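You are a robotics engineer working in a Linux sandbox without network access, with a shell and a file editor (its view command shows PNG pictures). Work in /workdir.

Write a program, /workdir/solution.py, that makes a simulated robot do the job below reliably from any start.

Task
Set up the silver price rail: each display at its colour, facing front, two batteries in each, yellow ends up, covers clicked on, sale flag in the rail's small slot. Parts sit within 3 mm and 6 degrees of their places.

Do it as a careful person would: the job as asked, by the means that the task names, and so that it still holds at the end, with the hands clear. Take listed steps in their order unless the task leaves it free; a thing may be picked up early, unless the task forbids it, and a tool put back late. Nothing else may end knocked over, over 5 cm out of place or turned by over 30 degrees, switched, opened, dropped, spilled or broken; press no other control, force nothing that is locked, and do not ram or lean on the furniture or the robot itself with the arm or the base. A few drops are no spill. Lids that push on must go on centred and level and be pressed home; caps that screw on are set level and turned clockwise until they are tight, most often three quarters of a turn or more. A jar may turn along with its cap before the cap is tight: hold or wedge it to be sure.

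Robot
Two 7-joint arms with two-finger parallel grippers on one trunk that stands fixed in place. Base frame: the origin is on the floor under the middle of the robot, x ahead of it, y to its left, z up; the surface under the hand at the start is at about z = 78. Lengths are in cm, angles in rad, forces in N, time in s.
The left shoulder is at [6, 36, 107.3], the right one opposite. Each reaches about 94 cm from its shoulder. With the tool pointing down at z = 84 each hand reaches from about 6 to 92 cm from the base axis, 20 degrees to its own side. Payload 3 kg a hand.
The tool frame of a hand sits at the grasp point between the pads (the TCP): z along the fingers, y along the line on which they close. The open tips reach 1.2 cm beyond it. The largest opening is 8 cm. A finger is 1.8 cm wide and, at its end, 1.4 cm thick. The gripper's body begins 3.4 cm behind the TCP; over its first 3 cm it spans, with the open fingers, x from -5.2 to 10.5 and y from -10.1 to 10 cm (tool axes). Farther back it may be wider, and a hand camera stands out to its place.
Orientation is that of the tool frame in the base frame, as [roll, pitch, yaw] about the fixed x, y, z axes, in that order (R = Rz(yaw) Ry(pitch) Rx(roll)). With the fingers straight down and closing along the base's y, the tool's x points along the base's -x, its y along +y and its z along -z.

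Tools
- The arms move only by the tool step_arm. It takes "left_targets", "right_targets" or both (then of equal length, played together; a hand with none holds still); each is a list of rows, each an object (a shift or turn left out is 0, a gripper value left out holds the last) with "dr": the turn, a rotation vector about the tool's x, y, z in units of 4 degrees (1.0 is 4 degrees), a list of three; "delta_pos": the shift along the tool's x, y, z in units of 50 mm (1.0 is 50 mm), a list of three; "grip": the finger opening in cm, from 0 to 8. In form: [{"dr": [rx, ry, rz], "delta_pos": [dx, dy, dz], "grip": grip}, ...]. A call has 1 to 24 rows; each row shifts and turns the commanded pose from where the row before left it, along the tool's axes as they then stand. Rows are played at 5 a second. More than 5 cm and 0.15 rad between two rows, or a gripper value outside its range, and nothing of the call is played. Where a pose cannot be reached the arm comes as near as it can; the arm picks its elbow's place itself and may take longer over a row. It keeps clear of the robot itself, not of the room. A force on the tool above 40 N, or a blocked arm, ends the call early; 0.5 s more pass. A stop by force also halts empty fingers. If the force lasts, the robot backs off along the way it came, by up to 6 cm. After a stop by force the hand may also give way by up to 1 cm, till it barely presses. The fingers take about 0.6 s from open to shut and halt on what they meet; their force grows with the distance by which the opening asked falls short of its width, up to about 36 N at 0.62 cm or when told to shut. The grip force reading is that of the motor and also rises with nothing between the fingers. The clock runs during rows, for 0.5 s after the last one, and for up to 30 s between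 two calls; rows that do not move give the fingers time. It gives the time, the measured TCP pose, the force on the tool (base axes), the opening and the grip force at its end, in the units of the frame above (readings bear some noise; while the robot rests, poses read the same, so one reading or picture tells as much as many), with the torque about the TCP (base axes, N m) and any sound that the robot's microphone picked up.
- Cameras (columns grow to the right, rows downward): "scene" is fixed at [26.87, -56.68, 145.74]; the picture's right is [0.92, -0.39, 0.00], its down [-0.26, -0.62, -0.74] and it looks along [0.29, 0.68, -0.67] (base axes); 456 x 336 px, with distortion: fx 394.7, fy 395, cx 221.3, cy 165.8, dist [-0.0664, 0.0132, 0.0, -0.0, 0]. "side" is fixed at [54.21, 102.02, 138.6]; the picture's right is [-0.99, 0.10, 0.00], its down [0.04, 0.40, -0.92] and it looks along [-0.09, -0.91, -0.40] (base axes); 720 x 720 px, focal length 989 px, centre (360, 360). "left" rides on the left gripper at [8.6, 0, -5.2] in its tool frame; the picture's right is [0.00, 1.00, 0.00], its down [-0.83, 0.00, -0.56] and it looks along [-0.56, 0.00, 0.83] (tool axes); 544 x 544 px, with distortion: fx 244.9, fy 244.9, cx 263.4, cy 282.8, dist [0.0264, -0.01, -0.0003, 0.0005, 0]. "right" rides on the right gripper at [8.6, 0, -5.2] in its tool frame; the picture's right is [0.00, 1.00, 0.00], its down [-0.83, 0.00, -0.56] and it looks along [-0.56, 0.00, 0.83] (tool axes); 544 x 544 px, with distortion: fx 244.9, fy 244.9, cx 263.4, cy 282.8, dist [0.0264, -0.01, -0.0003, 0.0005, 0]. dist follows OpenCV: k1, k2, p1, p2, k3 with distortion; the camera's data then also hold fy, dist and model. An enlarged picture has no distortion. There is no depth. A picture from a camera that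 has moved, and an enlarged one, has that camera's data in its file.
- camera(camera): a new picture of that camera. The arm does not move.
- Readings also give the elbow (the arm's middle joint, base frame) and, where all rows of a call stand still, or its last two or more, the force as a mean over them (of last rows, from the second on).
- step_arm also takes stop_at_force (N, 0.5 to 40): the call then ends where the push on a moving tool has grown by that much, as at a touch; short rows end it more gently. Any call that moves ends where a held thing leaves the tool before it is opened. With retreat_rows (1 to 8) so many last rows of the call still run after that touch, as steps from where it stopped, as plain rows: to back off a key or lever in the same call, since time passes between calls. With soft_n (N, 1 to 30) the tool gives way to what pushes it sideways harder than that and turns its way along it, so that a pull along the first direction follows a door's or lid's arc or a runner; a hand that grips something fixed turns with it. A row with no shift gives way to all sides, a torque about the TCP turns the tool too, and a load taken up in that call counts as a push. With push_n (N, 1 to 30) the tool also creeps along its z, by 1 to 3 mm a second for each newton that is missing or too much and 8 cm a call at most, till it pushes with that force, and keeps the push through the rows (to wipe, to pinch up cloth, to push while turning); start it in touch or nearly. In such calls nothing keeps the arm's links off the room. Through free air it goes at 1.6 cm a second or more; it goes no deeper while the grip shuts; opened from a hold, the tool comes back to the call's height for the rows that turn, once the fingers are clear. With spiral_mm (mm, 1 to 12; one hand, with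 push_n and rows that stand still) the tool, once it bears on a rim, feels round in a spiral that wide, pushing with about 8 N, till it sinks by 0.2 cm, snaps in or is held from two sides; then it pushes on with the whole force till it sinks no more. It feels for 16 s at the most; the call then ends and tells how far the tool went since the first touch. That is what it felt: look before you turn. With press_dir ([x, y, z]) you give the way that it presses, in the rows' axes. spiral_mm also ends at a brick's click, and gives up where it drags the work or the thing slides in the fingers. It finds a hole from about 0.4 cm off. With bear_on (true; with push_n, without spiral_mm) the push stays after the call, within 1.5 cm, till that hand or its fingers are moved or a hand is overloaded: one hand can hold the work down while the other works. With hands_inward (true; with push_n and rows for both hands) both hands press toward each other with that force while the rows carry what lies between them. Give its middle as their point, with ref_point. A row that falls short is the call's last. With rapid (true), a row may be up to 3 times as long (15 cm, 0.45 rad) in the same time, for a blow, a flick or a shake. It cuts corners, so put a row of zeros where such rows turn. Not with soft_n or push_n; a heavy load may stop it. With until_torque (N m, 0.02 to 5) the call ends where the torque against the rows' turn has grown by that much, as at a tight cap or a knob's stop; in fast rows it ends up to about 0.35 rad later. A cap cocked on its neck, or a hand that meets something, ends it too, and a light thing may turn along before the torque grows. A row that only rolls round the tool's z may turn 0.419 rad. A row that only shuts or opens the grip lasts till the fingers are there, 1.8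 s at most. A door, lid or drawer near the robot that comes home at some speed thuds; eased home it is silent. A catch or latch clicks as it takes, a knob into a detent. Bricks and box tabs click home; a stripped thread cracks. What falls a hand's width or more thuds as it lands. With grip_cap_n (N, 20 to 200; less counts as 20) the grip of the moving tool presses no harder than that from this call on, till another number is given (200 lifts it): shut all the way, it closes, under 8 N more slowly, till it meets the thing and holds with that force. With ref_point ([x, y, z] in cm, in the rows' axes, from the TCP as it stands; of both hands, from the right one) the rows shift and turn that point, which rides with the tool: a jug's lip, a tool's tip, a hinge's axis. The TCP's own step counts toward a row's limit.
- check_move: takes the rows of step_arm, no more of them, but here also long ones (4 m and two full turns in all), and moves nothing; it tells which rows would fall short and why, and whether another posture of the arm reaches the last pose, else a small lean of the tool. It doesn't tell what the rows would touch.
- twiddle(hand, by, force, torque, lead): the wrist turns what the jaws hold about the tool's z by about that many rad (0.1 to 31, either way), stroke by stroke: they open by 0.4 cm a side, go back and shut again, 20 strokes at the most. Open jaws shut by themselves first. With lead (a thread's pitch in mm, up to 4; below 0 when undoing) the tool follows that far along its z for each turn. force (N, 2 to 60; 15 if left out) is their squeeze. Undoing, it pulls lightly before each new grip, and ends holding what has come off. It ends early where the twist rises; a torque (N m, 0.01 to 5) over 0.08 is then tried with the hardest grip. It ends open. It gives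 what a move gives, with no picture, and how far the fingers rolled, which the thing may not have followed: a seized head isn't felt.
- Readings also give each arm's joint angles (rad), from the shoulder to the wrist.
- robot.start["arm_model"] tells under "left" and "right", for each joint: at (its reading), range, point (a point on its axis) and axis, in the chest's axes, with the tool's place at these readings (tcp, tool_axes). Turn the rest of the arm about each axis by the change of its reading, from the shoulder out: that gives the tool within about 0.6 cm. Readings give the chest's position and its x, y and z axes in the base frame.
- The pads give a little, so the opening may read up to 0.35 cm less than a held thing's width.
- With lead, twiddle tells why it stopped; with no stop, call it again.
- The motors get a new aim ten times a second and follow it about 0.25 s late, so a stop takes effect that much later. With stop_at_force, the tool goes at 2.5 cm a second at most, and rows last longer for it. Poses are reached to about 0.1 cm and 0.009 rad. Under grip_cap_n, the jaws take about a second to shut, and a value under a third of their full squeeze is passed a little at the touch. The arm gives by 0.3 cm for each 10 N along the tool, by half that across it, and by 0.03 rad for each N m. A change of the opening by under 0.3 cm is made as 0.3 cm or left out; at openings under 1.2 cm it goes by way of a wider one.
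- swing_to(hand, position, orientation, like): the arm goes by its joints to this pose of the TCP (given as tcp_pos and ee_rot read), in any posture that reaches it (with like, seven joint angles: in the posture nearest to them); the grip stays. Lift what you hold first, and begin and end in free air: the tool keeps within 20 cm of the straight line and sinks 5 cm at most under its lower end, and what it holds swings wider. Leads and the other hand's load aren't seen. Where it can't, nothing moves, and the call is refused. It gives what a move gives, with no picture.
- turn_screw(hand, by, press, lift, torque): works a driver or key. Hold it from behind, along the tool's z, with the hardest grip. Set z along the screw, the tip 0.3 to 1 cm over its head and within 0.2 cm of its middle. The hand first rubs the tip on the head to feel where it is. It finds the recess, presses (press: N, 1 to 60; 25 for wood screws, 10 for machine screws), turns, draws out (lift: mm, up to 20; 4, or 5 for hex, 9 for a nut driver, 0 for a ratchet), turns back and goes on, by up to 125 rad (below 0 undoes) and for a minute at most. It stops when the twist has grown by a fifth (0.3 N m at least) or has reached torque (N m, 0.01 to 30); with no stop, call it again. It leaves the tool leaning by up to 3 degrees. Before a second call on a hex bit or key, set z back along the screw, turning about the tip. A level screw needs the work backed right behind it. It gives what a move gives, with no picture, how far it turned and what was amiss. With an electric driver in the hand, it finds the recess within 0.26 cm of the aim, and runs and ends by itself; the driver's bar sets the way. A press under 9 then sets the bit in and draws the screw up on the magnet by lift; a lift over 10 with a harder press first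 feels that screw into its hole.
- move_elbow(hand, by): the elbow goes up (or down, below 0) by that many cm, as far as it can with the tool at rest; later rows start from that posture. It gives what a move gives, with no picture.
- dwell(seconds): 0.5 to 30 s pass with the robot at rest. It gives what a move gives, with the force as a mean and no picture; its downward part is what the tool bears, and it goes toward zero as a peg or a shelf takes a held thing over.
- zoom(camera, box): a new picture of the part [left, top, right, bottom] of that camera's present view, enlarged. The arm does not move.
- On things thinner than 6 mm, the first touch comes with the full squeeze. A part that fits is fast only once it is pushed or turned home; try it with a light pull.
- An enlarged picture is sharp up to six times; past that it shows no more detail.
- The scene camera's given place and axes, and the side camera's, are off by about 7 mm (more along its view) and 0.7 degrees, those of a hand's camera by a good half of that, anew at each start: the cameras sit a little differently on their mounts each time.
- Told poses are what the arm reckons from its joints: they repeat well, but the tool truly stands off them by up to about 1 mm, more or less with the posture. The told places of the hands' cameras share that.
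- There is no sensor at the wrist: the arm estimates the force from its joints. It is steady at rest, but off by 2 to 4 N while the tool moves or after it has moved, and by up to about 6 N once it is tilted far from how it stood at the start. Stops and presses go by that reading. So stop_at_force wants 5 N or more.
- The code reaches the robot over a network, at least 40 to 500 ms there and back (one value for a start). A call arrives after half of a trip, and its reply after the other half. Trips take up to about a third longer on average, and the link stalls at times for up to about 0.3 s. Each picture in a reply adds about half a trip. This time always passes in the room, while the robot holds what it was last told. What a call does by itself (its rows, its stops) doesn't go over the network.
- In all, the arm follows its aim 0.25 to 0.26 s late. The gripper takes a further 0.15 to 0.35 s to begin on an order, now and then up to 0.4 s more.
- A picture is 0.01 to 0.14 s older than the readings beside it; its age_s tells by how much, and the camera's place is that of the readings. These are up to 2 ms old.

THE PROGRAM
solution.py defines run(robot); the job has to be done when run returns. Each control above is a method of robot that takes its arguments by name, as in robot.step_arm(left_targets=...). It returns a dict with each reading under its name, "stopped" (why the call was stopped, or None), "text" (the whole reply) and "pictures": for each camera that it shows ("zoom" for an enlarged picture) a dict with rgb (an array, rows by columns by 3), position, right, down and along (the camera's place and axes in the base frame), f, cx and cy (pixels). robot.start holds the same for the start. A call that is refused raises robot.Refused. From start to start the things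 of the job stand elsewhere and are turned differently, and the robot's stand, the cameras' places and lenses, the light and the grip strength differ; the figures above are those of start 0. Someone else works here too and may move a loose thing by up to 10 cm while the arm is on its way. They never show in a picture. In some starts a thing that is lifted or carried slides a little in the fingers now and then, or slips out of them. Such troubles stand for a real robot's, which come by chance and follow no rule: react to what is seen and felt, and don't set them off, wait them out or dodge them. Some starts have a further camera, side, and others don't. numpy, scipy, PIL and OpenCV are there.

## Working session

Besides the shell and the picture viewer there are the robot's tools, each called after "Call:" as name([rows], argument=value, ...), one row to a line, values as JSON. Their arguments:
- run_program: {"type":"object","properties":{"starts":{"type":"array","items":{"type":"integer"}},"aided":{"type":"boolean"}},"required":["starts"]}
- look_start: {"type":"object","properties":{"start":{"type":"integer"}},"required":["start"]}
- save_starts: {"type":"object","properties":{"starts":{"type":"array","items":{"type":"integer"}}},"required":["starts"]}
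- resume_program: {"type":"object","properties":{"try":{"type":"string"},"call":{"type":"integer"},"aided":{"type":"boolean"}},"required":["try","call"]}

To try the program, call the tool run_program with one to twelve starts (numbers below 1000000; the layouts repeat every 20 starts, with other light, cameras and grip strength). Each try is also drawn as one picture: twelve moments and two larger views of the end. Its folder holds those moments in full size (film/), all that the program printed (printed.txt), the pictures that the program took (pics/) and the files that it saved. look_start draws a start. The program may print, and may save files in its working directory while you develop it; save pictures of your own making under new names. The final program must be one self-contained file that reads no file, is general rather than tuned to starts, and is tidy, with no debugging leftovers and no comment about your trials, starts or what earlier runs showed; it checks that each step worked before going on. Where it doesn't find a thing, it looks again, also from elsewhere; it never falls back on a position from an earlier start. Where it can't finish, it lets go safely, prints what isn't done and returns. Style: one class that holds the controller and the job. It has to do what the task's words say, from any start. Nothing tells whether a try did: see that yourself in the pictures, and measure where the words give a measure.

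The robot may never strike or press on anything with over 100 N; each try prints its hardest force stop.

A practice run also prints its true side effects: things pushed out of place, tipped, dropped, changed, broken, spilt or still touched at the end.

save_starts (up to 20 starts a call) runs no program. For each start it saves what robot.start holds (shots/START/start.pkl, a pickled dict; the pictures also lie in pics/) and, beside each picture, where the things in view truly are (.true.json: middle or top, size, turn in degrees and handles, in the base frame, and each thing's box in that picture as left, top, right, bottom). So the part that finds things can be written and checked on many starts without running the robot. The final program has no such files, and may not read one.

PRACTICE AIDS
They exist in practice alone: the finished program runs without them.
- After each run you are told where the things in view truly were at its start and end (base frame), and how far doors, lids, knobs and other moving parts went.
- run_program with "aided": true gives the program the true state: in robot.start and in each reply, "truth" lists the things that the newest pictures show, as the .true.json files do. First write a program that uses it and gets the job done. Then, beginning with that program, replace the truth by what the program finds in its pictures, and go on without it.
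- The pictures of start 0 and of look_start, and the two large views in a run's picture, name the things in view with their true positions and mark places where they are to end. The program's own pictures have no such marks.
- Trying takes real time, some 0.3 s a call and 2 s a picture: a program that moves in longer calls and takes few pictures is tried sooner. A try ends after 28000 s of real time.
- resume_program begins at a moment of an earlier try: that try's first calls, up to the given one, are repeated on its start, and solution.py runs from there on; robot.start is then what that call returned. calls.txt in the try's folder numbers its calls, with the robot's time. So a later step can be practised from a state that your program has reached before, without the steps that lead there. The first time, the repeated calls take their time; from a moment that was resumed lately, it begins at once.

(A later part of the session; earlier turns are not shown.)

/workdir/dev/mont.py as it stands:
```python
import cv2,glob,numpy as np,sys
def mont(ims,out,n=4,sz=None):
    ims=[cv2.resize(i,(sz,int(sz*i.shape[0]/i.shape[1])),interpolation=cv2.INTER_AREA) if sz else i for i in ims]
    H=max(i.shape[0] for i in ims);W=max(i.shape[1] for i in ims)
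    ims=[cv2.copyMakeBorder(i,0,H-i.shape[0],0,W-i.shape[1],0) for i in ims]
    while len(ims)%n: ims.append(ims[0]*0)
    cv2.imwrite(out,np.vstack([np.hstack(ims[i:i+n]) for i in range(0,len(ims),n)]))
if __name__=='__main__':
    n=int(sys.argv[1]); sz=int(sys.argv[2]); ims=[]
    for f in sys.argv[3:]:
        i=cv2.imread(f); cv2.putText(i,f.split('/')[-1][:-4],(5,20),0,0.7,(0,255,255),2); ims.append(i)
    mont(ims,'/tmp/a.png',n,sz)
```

Call:
run_program(starts=[300,301,302,303,304,305,306,307,308,309,310,311], aided=false)

```text
start 300: the program ran to its end; ended at 776 s after 428 calls; force stops 0; side effects: none; picture: runs/060_start300/film.png
truly, at the start (base frame, cm): price display middle [53.5, 4.1, 82.0], turned -90.0 degrees; battery middle [53.0, -16.0, 81.9], turned -90.0 degrees; battery middle [53.0, -20.5, 81.9], turned -90.0 degrees; price display middle [53.5, -7.3, 82.0], turned -90.0 degrees; battery middle [53.0, -25.0, 81.9], turned -90.0 degrees; battery middle [48.0, -16.0, 81.9], turned -90.0 degrees; price display middle [53.5, 15.5, 82.0], turned -90.0 degrees; battery middle [48.0, -20.5, 81.9], turned -90.0 degrees; battery middle [48.0, -25.0, 81.9], turned -90.0 degrees; sale flag middle [61.8, -23.5, 83.6], turned -90.0 degrees; battery cover middle [47.5, 4.1, 80.4], turned -90.0 degrees; battery cover middle [46.1, -10.5, 80.4], turned 142.0 degrees; battery cover middle [47.5, 15.5, 80.4], turned -90.0 degrees; parts board middle [55.2, -3.5, 79.6], turned -90.0 degrees; price rail middle [62.5, 1.0, 80.9], turned -90.0 degrees; delivery note middle [74.4, -20.0, 78.0], turned -95.0 degrees
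truly, at the end (base frame, cm): price display middle [62.5, 13.5, 84.4], turned -90.0 degrees; battery middle [62.5, 11.5, 86.6], turned -48.0 degrees; battery middle [62.5, 1.5, 86.6], turned -49.0 degrees; price display middle [62.5, 3.5, 84.4], turned -90.0 degrees; battery middle [62.5, -8.5, 86.6], turned -90.0 degrees; battery middle [62.5, 15.5, 86.6], turned 134.0 degrees; price display middle [62.5, -6.5, 84.4], turned -91.0 degrees; battery middle [62.5, 5.4, 86.6], turned -91.0 degrees; battery middle [62.5, -4.6, 86.6], turned -91.0 degrees; sale flag middle [62.5, -14.0, 85.8], turned -90.0 degrees; battery cover middle [62.5, 3.5, 88.2], turned -90.0 degrees; battery cover middle [62.5, -6.5, 88.2], turned 90.0 degrees; battery cover middle [62.5, 13.5, 88.2], turned -90.0 degrees
truly, parts that move: right bench drawer slides from 0 (shut) to 380 (open) mm: 0 at the start, 0 to 0 on the way, 0 at the end
The price rail is set up.

start 301: the program ran to its end; ended at 537 s after 332 calls; force stops 0; side effects: none; picture: runs/060_start301/film.png
truly, at the start (base frame, cm): price display middle [53.5, 19.1, 82.0], turned -90.0 degrees; battery middle [53.0, -1.0, 81.9], turned -90.0 degrees; battery middle [53.0, -5.5, 81.9], turned -90.0 degrees; price display middle [53.5, 7.7, 82.0], turned -90.0 degrees; battery middle [53.0, -10.0, 81.9], turned -90.0 degrees; battery middle [48.0, -1.0, 81.9], turned -90.0 degrees; price display middle [53.5, 30.5, 82.0], turned -90.0 degrees; battery middle [48.0, -5.5, 81.9], turned -90.0 degrees; battery middle [48.0, -10.0, 81.9], turned -90.0 degrees; sale flag middle [61.8, -8.5, 83.6], turned -90.0 degrees; battery cover middle [47.5, 19.1, 80.4], turned -90.0 degrees;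 battery cover middle [47.5, 7.7, 80.4], turned -90.0 degrees; battery cover middle [46.0, 33.1, 80.4], turned 112.0 degrees; parts board middle [55.3, 11.5, 79.6], turned -90.0 degrees; price rail middle [62.5, 16.0, 80.9], turned -90.0 degrees
truly, at the end (base frame, cm): price display middle [62.5, 28.5, 84.4], turned -90.0 degrees; battery middle [62.5, 26.4, 86.6], turned -78.0 degrees; battery middle [62.5, 16.6, 86.6], turned -46.0 degrees; price display middle [62.5, 18.5, 84.4], turned -90.0 degrees; battery middle [62.5, 6.5, 86.6], turned -46.0 degrees; battery middle [62.5, 30.4, 86.6], turned -45.0 degrees; price display middle [62.5, 8.5, 84.4], turned -90.0 degrees; battery middle [62.6, 20.5, 86.6], turned 110.0 degrees; battery middle [62.5, 10.5, 86.6], turned -46.0 degrees; sale flag middle [62.5, 1.0, 85.8], turned -90.0 degrees; battery cover middle [62.5, 18.5, 88.2], turned -90.0 degrees; battery cover middle [62.5, 8.5, 88.2], turned -90.0 degrees; battery cover middle [62.5, 28.5, 88.2], turned 90.0 degrees
truly, parts that move: right bench drawer slides from 0 (shut) to 380 (open) mm: 0 at the start, 0 to 0 on the way, 0 at the end
The price rail is set up.

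start 302: the program ran to its end; ended at 469 s after 310 calls; force stops 0; side effects: none; picture: runs/060_start302/film.png
truly, at the start (base frame, cm): price display middle [43.5, 9.1, 82.0], turned -90.0 degrees; battery middle [43.0, -11.0, 81.9], turned -90.0 degrees; battery middle [43.0, -15.5, 81.9], turned -90.0 degrees; price display middle [43.5, -2.3, 82.0], turned -90.0 degrees; battery middle [43.0, -20.0, 81.9], turned -90.0 degrees; battery middle [38.0, -11.0, 81.9], turned -90.0 degrees; price display middle [43.5, 20.5, 82.0], turned -90.0 degrees; battery middle [38.0, -15.5, 81.9], turned -90.0 degrees; battery middle [38.0, -20.0, 81.9], turned -90.0 degrees; sale flag middle [51.8, -18.5, 83.6], turned -90.0 degrees; battery cover middle [35.8, 8.6, 80.4], turned -117.0 degrees; battery cover middle [37.5, -2.3, 80.4], turned -90.0 degrees; battery cover middle [37.8, 21.4, 80.4], turned -105.0 degrees; sample cup middle [69.0, 20.5, 80.9], turned -90.0 degrees; price rail middle [52.5, 6.0, 80.9], turned -90.0 degrees; sponge middle [64.0, 10.5, 79.6]
truly, at the end (base frame, cm): price display middle [52.5, 18.5, 84.4], turned -90.0 degrees; battery middle [52.4, 16.5, 86.6], turned -45.0 degrees; battery middle [52.5, 6.5, 86.6], turned -45.0 degrees; price display middle [52.5, 8.5, 84.4], turned -90.0 degrees; battery middle [52.5, -3.5, 86.6], turned -90.0 degrees; battery middle [52.5, 20.4, 86.6], turned -91.0 degrees; price display middle [52.5, -1.5, 84.4], turned -90.0 degrees; battery middle [52.6, 10.5, 86.6], turned -46.0 degrees; battery middle [52.5, 0.6, 86.6], turned -45.0 degrees; sale flag middle [52.5, -9.0, 85.8], turned -90.0 degrees; battery cover middle [52.5, 8.5, 88.2], turned -90.0 degrees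; battery cover middle [52.5, -1.5, 88.2], turned -90.0 degrees; battery cover middle [52.5, 18.5, 88.2], turned -90.0 degrees
truly, parts that move: right bench drawer slides from 0 (shut) to 380 (open) mm: 0 at the start, 0 to 0 on the way, 0 at the end
The price rail is set up.

start 303: the program ran to its end; ended at 451 s after 306 calls; force stops 0; side effects: none; picture: runs/060_start303/film.png
truly, at the start (base frame, cm): price display middle [48.5, 4.1, 82.0], turned -90.0 degrees; battery middle [48.0, -16.0, 81.9], turned -90.0 degrees; battery middle [48.0, -20.5, 81.9], turned -90.0 degrees; price display middle [48.5, -7.3, 82.0], turned -90.0 degrees; battery middle [48.0, -25.0, 81.9], turned -90.0 degrees; battery middle [43.0, -16.0, 81.9], turned -90.0 degrees; price display middle [48.5, 15.5, 82.0], turned -90.0 degrees; battery middle [43.0, -20.5, 81.9], turned -90.0 degrees; battery middle [43.0, -25.0, 81.9], turned -90.0 degrees; sale flag middle [56.8, -23.5, 83.6], turned -90.0 degrees; battery cover middle [44.1, 1.8, 80.4], turned 104.0 degrees; battery cover middle [44.2, -9.9, 80.4], turned 87.0 degrees; battery cover middle [42.5, 15.5, 80.4], turned -90.0 degrees; delivery note middle [69.4, -20.0, 78.0], turned -95.0 degrees; crumpled paper middle [68.1, -5.6, 79.6]; spray bottle trigger middle [84.8, 2.0, 100.5], turned to -0.0 degrees (shut 0.0, open 20.0)
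truly, at the end (base frame, cm): price display middle [57.5, 13.5, 84.4], turned -90.0 degrees; battery middle [57.5, 11.5, 86.6], turned -42.0 degrees; battery middle [57.5, 1.5, 86.6], turned -85.0 degrees; price display middle [57.5, 3.5, 84.4], turned -90.0 degrees; battery middle [57.5, -8.4, 86.6], turned -100.0 degrees; battery middle [57.5, 15.5, 86.6], turned -45.0 degrees; price display middle [57.5, -6.5, 84.4], turned -90.0 degrees; battery middle [57.6, 5.5, 86.6], turned -57.0 degrees; battery middle [57.6, -4.4, 86.6], turned -89.0 degrees; sale flag middle [57.6, -14.0, 85.8], turned -90.0 degrees; battery cover middle [57.5, 3.5, 88.2], turned 90.0 degrees; battery cover middle [57.5, -6.5, 88.2], turned 90.0 degrees; battery cover middle [57.5, 13.5, 88.2], turned -90.0 degrees
truly, parts that move: spray bottle trigger turns from 0 (shut) to 20 (open) degrees: -0 at the start, -0 to -0 on the way, -0 at the end; right bench drawer slides from 0 (shut) to 380 (open) mm: 0 at the start, 0 to 0 on the way, 0 at the end
The price rail is set up.

start 304: the program ran to its end; ended at 1045 s after 502 calls; force stops 0; side effects: none; picture: runs/060_start304/film.png
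truly, at the start (base frame, cm): price display middle [53.5, 9.1, 82.0], turned -90.0 degrees; battery middle [53.0, -11.0, 81.9], turned -90.0 degrees; battery middle [53.0, -15.5, 81.9], turned -90.0 degrees; price display middle [53.5, -2.3, 82.0], turned -90.0 degrees; battery middle [53.0, -20.0, 81.9], turned -90.0 degrees; battery middle [48.0, -11.0, 81.9], turned -90.0 degrees; price display middle [53.5, 20.5, 82.0], turned -90.0 degrees; battery middle [48.0, -15.5, 81.9], turned -90.0 degrees; battery middle [48.0, -20.0, 81.9], turned -90.0 degrees; sale flag middle [61.8, -18.5, 83.6], turned -90.0 degrees; battery cover middle [47.5, 9.1, 80.4], turned -90.0 degrees; battery cover middle [47.5, -2.3, 80.4], turned -90.0 degrees; battery cover middle [46.3, 18.7, 80.4], turned 44.0 degrees; sample cup middle [79.0, 20.5, 80.9], turned -90.0 degrees; price rail middle [62.5, 6.0, 80.9], turned -90.0 degrees; delivery note middle [74.4, -15.0, 78.0], turned -95.0 degrees
truly, at the end (base frame, cm): price display middle [62.5, 18.5, 84.4], turned -90.0 degrees; battery middle [62.6, 16.5, 86.6], turned -90.0 degrees; battery middle [62.5, 6.5, 86.6], turned -45.0 degrees; price display middle [62.5, 8.5, 84.4], turned -90.0 degrees; battery middle [62.5, -3.5, 86.6], turned -45.0 degrees; battery middle [59.2, 11.2, 79.9], turned -5.0 degrees; price display middle [62.5, -1.5, 84.4], turned -90.0 degrees; battery middle [62.5, 10.6, 86.6], turned -55.0 degrees; battery middle [62.5, 0.5, 86.6], turned -44.0 degrees; sale flag middle [62.5, -9.0, 85.8], turned -90.0 degrees; battery cover middle [62.5, 8.5, 88.2], turned -90.0 degrees; battery cover middle [62.5, -1.5, 88.2], turned -90.0 degrees; battery cover middle [46.3, 18.7, 80.4], turned 44.0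 degrees
truly, parts that move: right bench drawer slides from 0 (shut) to 380 (open) mm: 0 at the start, 0 to 0 on the way, 0 at the end; spray bottle trigger turns from 0 (shut) to 20 (open) degrees: -0 at the start, -0 to -0 on the way, -0 at the end
Stopped: a battery could not be brought home. Not fitted: battery, cover.

start 305: the program ran to its end; ended at 592 s after 334 calls; force stops 0; side effects: none; picture: runs/060_start305/film.png
truly, at the start (base frame, cm): price display middle [48.5, 19.1, 82.0], turned -90.0 degrees; battery middle [48.0, -1.0, 81.9], turned -90.0 degrees; battery middle [48.0, -5.5, 81.9], turned -90.0 degrees; price display middle [48.5, 7.7, 82.0], turned -90.0 degrees; battery middle [48.0, -10.0, 81.9], turned -90.0 degrees; battery middle [43.0, -1.0, 81.9], turned -90.0 degrees; price display middle [48.5, 30.5, 82.0], turned -90.0 degrees; battery middle [43.0, -5.5, 81.9], turned -90.0 degrees; battery middle [43.0, -10.0, 81.9], turned -90.0 degrees; sale flag middle [56.8, -8.5, 83.6], turned -90.0 degrees; battery cover middle [42.5, 19.1, 80.4], turned -90.0 degrees; battery cover middle [42.5, 7.7, 80.4], turned -90.0 degrees; battery cover middle [42.5, 30.5, 80.4], turned -90.0 degrees; parts board middle [50.3, 11.5, 79.6], turned -90.0 degrees; price rail middle [57.5, 16.0, 80.9], turned -90.0 degrees; crumpled paper middle [68.1, 9.5, 79.6]
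truly, at the end (base frame, cm): price display middle [57.5, 28.5, 84.4], turned -90.0 degrees; battery middle [57.5, 26.5, 86.6], turned -90.0 degrees; battery middle [57.5, 16.4, 86.6], turned -44.0 degrees; price display middle [57.5, 18.5, 84.4], turned -90.0 degrees; battery middle [57.5, 6.5, 86.6], turned -42.0 degrees; battery middle [57.5, 30.4, 86.6], turned -39.0 degrees; price display middle [57.5, 8.5, 84.4], turned -90.0 degrees; battery middle [57.5, 20.4, 86.6], turned -45.0 degrees; battery middle [57.5, 10.5, 86.6], turned -45.0 degrees; sale flag middle [57.5, 1.0, 85.8], turned -90.0 degrees; battery cover middle [57.5, 18.5, 88.2], turned -90.0 degrees; battery cover middle [57.5, 8.5, 88.2], turned -90.0 degrees; battery cover middle [57.5, 28.5, 88.2], turned -90.0 degrees
truly, parts that move: right bench drawer slides from 0 (shut) to 380 (open) mm: 0 at the start, 0 to 0 on the way, 0 at the end
The price rail is set up.

start 306: the program ran to its end; ended at 508 s after 309 calls; force stops 0; side effects: none; picture: runs/060_start306/film.png
truly, at the start (base frame, cm): price display middle [48.5, 19.1, 82.0], turned -90.0 degrees; battery middle [48.0, -1.0, 81.9], turned -90.0 degrees; battery middle [48.0, -5.5, 81.9], turned -90.0 degrees; price display middle [48.5, 7.7, 82.0], turned -90.0 degrees; battery middle [48.0, -10.0, 81.9], turned -90.0 degrees; battery middle [43.0, -1.0, 81.9], turned -90.0 degrees; price display middle [48.5, 30.5, 82.0], turned -90.0 degrees; battery middle [43.0, -5.5, 81.9], turned -90.0 degrees; battery middle [43.0, -10.0, 81.9], turned -90.0 degrees; sale flag middle [56.8, -8.5, 83.6], turned -90.0 degrees; battery cover middle [40.9, 21.1, 80.4], turned -26.0 degrees;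 battery cover middle [43.1, 6.1, 80.4], turned -108.0 degrees; battery cover middle [42.5, 30.5, 80.4], turned -90.0 degrees; parts board middle [50.3, 11.5, 79.6], turned -90.0 degrees; price rail middle [57.5, 16.0, 80.9], turned -90.0 degrees; crumpled paper middle [68.1, 9.5, 79.6]
truly, at the end (base frame, cm): price display middle [57.5, 28.5, 84.4], turned -90.0 degrees; battery middle [57.5, 26.5, 86.6], turned -89.0 degrees; battery middle [57.5, 16.5, 86.6], turned -46.0 degrees; price display middle [57.5, 18.5, 84.4], turned -90.0 degrees; battery middle [57.6, 6.5, 86.6], turned -45.0 degrees; battery middle [57.5, 30.5, 86.6], turned -45.0 degrees; price display middle [57.5, 8.5, 84.4], turned -90.0 degrees; battery middle [57.5, 20.5, 86.6], turned -46.0 degrees; battery middle [57.5, 10.5, 86.6], turned -45.0 degrees; sale flag middle [57.5, 1.0, 85.8], turned -90.0 degrees; battery cover middle [57.5, 18.5, 88.2], turned -90.0 degrees; battery cover middle [57.5, 8.5, 88.2], turned -90.0 degrees; battery cover middle [57.5, 28.5, 88.2], turned -90.0 degrees
truly, parts that move: right bench drawer slides from 0 (shut) to 380 (open) mm: 0 at the start, 0 to 0 on the way, 0 at the end
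The price rail is set up.

start 307: the program ran to its end; ended at 588 s after 342 calls; force stops 0; side effects: none; picture: runs/060_start307/film.png
truly, at the start (base frame, cm): price display middle [63.5, 4.1, 82.0], turned -90.0 degrees; battery middle [63.0, -16.0, 81.9], turned -90.0 degrees; battery middle [63.0, -20.5, 81.9], turned -90.0 degrees; price display middle [63.5, -7.3, 82.0], turned -90.0 degrees; battery middle [63.0, -25.0, 81.9], turned -90.0 degrees; battery middle [58.0, -16.0, 81.9], turned -90.0 degrees; price display middle [63.5, 15.5, 82.0], turned -90.0 degrees; battery middle [58.0, -20.5, 81.9], turned -90.0 degrees; battery middle [58.0, -25.0, 81.9], turned -90.0 degrees; sale flag middle [71.8, -23.5, 83.6], turned -90.0 degrees; battery cover middle [57.5, 4.1, 80.4], turned -90.0 degrees; battery cover middle [58.0, -10.0, 80.4], turned 83.0 degrees; battery cover middle [57.5, 15.5, 80.4], turned -90.0 degrees; parts board middle [65.2, -3.5, 79.6], turned -90.0 degrees; delivery note middle [84.4, -20.0, 78.0], turned -95.0 degrees; price rail middle [72.5, 1.0, 80.9], turned -90.0 degrees
truly, at the end (base frame, cm): price display middle [72.6, 13.4, 84.4], turned -90.0 degrees; battery middle [72.6, 11.5, 86.6], turned -88.0 degrees; battery middle [72.6, 1.5, 86.6], turned -90.0 degrees; price display middle [72.5, 3.4, 84.4], turned -90.0 degrees; battery middle [72.5, -8.5, 86.6], turned -91.0 degrees; battery middle [72.6, 15.4, 86.6], turned -45.0 degrees; price display middle [72.5, -6.5, 84.4], turned -90.0 degrees; battery middle [72.6, 5.4, 86.6], turned -90.0 degrees; battery middle [72.5, -4.5, 86.6], turned -90.0 degrees; sale flag middle [72.5, -14.0, 85.8], turned -90.0 degrees; battery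 cover middle [72.5, 3.4, 88.2], turned -90.0 degrees; battery cover middle [72.5, -6.5, 88.2], turned 90.0 degrees; battery cover middle [72.6, 13.4, 88.2], turned -90.0 degrees
truly, parts that move: right bench drawer slides from 0 (shut) to 380 (open) mm: 0 at the start, 0 to 0 on the way, 0 at the end
The price rail is set up.

start 308: the program ran to its end; ended at 489 s after 316 calls; force stops 0; side effects: none; picture: runs/060_start308/film.png
truly, at the start (base frame, cm): price display middle [53.5, 14.1, 82.0], turned -90.0 degrees; battery middle [53.0, -6.0, 81.9], turned -90.0 degrees; battery middle [53.0, -10.5, 81.9], turned -90.0 degrees; price display middle [53.5, 2.7, 82.0], turned -90.0 degrees; battery middle [53.0, -15.0, 81.9], turned -90.0 degrees; battery middle [48.0, -6.0, 81.9], turned -90.0 degrees; price display middle [53.5, 25.5, 82.0], turned -90.0 degrees; battery middle [48.0, -10.5, 81.9], turned -90.0 degrees; battery middle [48.0, -15.0, 81.9], turned -90.0 degrees; sale flag middle [61.8, -13.5, 83.6], turned -90.0 degrees; battery cover middle [47.5, 14.1, 80.4], turned -90.0 degrees; battery cover middle [47.5, 2.7, 80.4], turned -90.0 degrees; battery cover middle [47.8, 28.0, 80.4], turned 79.0 degrees; delivery note middle [74.4, -10.0, 78.0], turned -95.0 degrees; spray bottle trigger middle [89.8, 12.0, 100.5], turned to -0.0 degrees (shut 0.0, open 20.0); crumpled paper middle [73.1, 4.4, 79.6]
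truly, at the end (base frame, cm): price display middle [62.5, 23.5, 84.4], turned -90.0 degrees; battery middle [62.5, 21.5, 86.6], turned -90.0 degrees; battery middle [62.5, 11.5, 86.6], turned -45.0 degrees; price display middle [62.5, 13.5, 84.4], turned -90.0 degrees; battery middle [62.5, 1.5, 86.6], turned -43.0 degrees; battery middle [62.5, 25.5, 86.6], turned -45.0 degrees; price display middle [62.5, 3.5, 84.4], turned -90.0 degrees; battery middle [62.5, 15.5, 86.6], turned -45.0 degrees; battery middle [62.5, 5.5, 86.6], turned -45.0 degrees; sale flag middle [62.5, -4.0, 85.8], turned -90.0 degrees; battery cover middle [62.5, 13.5, 88.2], turned -90.0 degrees; battery cover middle [62.5, 3.5, 88.2], turned -90.0 degrees; battery cover middle [62.5, 23.5, 88.2], turned 90.0 degrees
truly, parts that move: spray bottle trigger turns from 0 (shut) to 20 (open) degrees: -0 at the start, -0 to -0 on the way, -0 at the end; right bench drawer slides from 0 (shut) to 380 (open) mm: 0 at the start, 0 to 0 on the way, 0 at the end
The price rail is set up.

start 309: the program ran to its end; ended at 488 s after 318 calls; force stops 0; side effects: none; picture: runs/060_start309/film.png
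truly, at the start (base frame, cm): price display middle [58.5, 4.1, 82.0], turned -90.0 degrees; battery middle [58.0, -16.0, 81.9], turned -90.0 degrees; battery middle [58.0, -20.5, 81.9], turned -90.0 degrees; price display middle [58.5, -7.3, 82.0], turned -90.0 degrees; battery middle [58.0, -25.0, 81.9], turned -90.0 degrees; battery middle [53.0, -16.0, 81.9], turned -90.0 degrees; price display middle [58.5, 15.5, 82.0], turned -90.0 degrees; battery middle [53.0, -20.5, 81.9], turned -90.0 degrees; battery middle [53.0, -25.0, 81.9], turned -90.0 degrees; sale flag middle [66.8, -23.5, 83.6], turned -90.0 degrees; battery cover middle [52.5, 4.1, 80.4], turned -90.0 degrees; battery cover middle [52.5, -7.3, 80.4], turned -90.0 degrees; battery cover middle [51.0, 16.1, 80.4], turned 151.0 degrees; delivery note middle [79.4, -20.0, 78.0], turned -95.0 degrees; parts board middle [60.3, -3.5, 79.6], turned -90.0 degrees; price rail middle [67.5, 1.0, 80.9], turned -90.0 degrees
truly, at the end (base frame, cm): price display middle [67.5, 13.5, 84.4], turned -90.0 degrees; battery middle [67.5, 11.6, 86.6], turned -90.0 degrees; battery middle [67.5, 1.5, 86.6], turned -90.0 degrees; price display middle [67.5, 3.5, 84.4], turned -90.0 degrees; battery middle [67.5, -8.5, 86.6], turned -93.0 degrees; battery middle [67.5, 15.5, 86.6], turned -45.0 degrees; price display middle [67.5, -6.5, 84.4], turned -90.0 degrees; battery middle [67.5, 5.5, 86.6], turned -90.0 degrees; battery middle [67.5, -4.5, 86.6], turned -91.0 degrees; sale flag middle [67.5, -14.0, 85.8], turned -90.0 degrees; battery cover middle [67.5, 3.5, 88.2], turned -90.0 degrees; battery cover middle [67.5, -6.5, 88.2], turned -90.0 degrees; battery cover middle [67.5, 13.5, 88.2], turned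 90.0 degrees
truly, parts that move: right bench drawer slides from 0 (shut) to 380 (open) mm: 0 at the start, 0 to 0 on the way, 0 at the end
The price rail is set up.

start 310: the program ran to its end; ended at 529 s after 327 calls; force stops 0; side effects: none; picture: runs/060_start310/film.png
truly, at the start (base frame, cm): price display middle [48.5, 19.1, 82.0], turned -90.0 degrees; battery middle [48.0, -1.0, 81.9], turned -90.0 degrees; battery middle [48.0, -5.5, 81.9], turned -90.0 degrees; price display middle [48.5, 7.7, 82.0], turned -90.0 degrees; battery middle [48.0, -10.0, 81.9], turned -90.0 degrees; battery middle [43.0, -1.0, 81.9], turned -90.0 degrees; price display middle [48.5, 30.5, 82.0], turned -90.0 degrees; battery middle [43.0, -5.5, 81.9], turned -90.0 degrees; battery middle [43.0, -10.0, 81.9], turned -90.0 degrees; sale flag middle [56.8, -8.5, 83.6], turned -90.0 degrees; battery cover middle [42.5, 19.1, 80.4], turned -90.0 degrees; battery cover middle [42.5, 7.7, 80.4], turned -90.0 degrees; battery cover middle [41.4, 31.8, 80.4], turned 88.0 degrees; parts board middle [50.3, 11.5, 79.6], turned -90.0 degrees; price rail middle [57.5, 16.0, 80.9], turned -90.0 degrees; crumpled paper middle [68.1, 9.5, 79.6]
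truly, at the end (base frame, cm): price display middle [57.5, 28.5, 84.4], turned -90.0 degrees; battery middle [57.5, 26.5, 86.6], turned -90.0 degrees; battery middle [57.5, 16.5, 86.6], turned -45.0 degrees; price display middle [57.5, 18.5, 84.4], turned -90.0 degrees; battery middle [57.4, 6.5, 86.6], turned -50.0 degrees; battery middle [57.5, 30.5, 86.6], turned -45.0 degrees; price display middle [57.5, 8.5, 84.4], turned -90.0 degrees; battery middle [57.5, 20.4, 86.6], turned -45.0 degrees; battery middle [57.5, 10.5, 86.6], turned -43.0 degrees; sale flag middle [57.5, 1.0, 85.8], turned -90.0 degrees; battery cover middle [57.5, 18.5, 88.2], turned -90.0 degrees; battery cover middle [57.5, 8.5, 88.2], turned -90.0 degrees; battery cover middle [57.5, 28.5, 88.2], turned 90.0 degrees
truly, parts that move: right bench drawer slides from 0 (shut) to 380 (open) mm: 0 at the start, 0 to 0 on the way, 0 at the end
The price rail is set up.

start 311: the program ran to its end; ended at 518 s after 316 calls; force stops 0; side effects: none; picture: runs/060_start311/film.png
truly, at the start (base frame, cm): price display middle [43.5, 14.1, 82.0], turned -90.0 degrees; battery middle [43.0, -6.0, 81.9], turned -90.0 degrees; battery middle [43.0, -10.5, 81.9], turned -90.0 degrees; price display middle [43.5, 2.7, 82.0], turned -90.0 degrees; battery middle [43.0, -15.0, 81.9], turned -90.0 degrees; battery middle [38.0, -6.0, 81.9], turned -90.0 degrees; price display middle [43.5, 25.5, 82.0], turned -90.0 degrees; battery middle [38.0, -10.5, 81.9], turned -90.0 degrees; battery middle [38.0, -15.0, 81.9], turned -90.0 degrees; sale flag middle [51.8, -13.5, 83.6], turned -90.0 degrees; battery cover middle [37.5, 14.1, 80.4], turned -90.0 degrees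; battery cover middle [37.5, 2.7, 80.4], turned -90.0 degrees; battery cover middle [37.5, 25.5, 80.4], turned -90.0 degrees; sample cup middle [69.0, 25.5, 80.9], turned -90.0 degrees; parts board middle [45.3, 6.5, 79.6], turned -90.0 degrees; price rail middle [52.5, 11.0, 80.9], turned -90.0 degrees
truly, at the end (base frame, cm): price display middle [52.5, 23.5, 84.4], turned -90.0 degrees; battery middle [52.5, 21.5, 86.6], turned -91.0 degrees; battery middle [52.4, 11.5, 86.6], turned -46.0 degrees; price display middle [52.5, 13.5, 84.4], turned -90.0 degrees; battery middle [52.5, 1.5, 86.6], turned -45.0 degrees; battery middle [52.5, 25.5, 86.6], turned -46.0 degrees; price display middle [52.5, 3.5, 84.4], turned -90.0 degrees; battery middle [52.5, 15.5, 86.6], turned -46.0 degrees; battery middle [52.5, 5.5, 86.6], turned -45.0 degrees; sale flag middle [52.5, -4.0, 85.8], turned -90.0 degrees; battery cover middle [52.5, 13.5, 88.2], turned -90.0 degrees; battery cover middle [52.5, 3.5, 88.2], turned -90.0 degrees; battery cover middle [52.5, 23.5, 88.2], turned -90.0 degrees
truly, parts that move: right bench drawer slides from 0 (shut) to 380 (open) mm: 0 at the start, 0 to 0 on the way, 0 at the end
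The price rail is set up.
```

```bash
cd /workdir; diff solution.py dev/solution_v7_clean.py && echo same; ls runs/060_start304 | head; cat runs/060_start304/printed.txt; ls runs/060_start304/pics | wc -l; sed -n 1,3p runs/060_start304/calls.txt; wc -l runs/060_start304/calls.txt; cat dev/pc.py
```

```text
same
calls.txt
film
film.png
pics
printed.txt
solution.py
Stopped: a battery could not be brought home. Not fitted: battery, cover.
352
1 2.4 s step_arm
2 5.0 s step_arm
3 8.4 s step_arm
502 runs/060_start304/calls.txt
# pc.py run call,call,... : montage of the pictures taken at these calls
from rep import *
from mont import mont
R=Run(sys.argv[1]); want=list(map(int,sys.argv[2].split(',')))
ims=[]
for n,v in enumerate(R.V):
    if v['call'] in want:
        im=cv2.resize(cv2.imread(R.files[n]),(500,500)); cv2.putText(im,str(v['call']),(5,25),0,0.8,(0,255,255),2); ims.append(im)
mont(ims,'/tmp/a.png',3)
```

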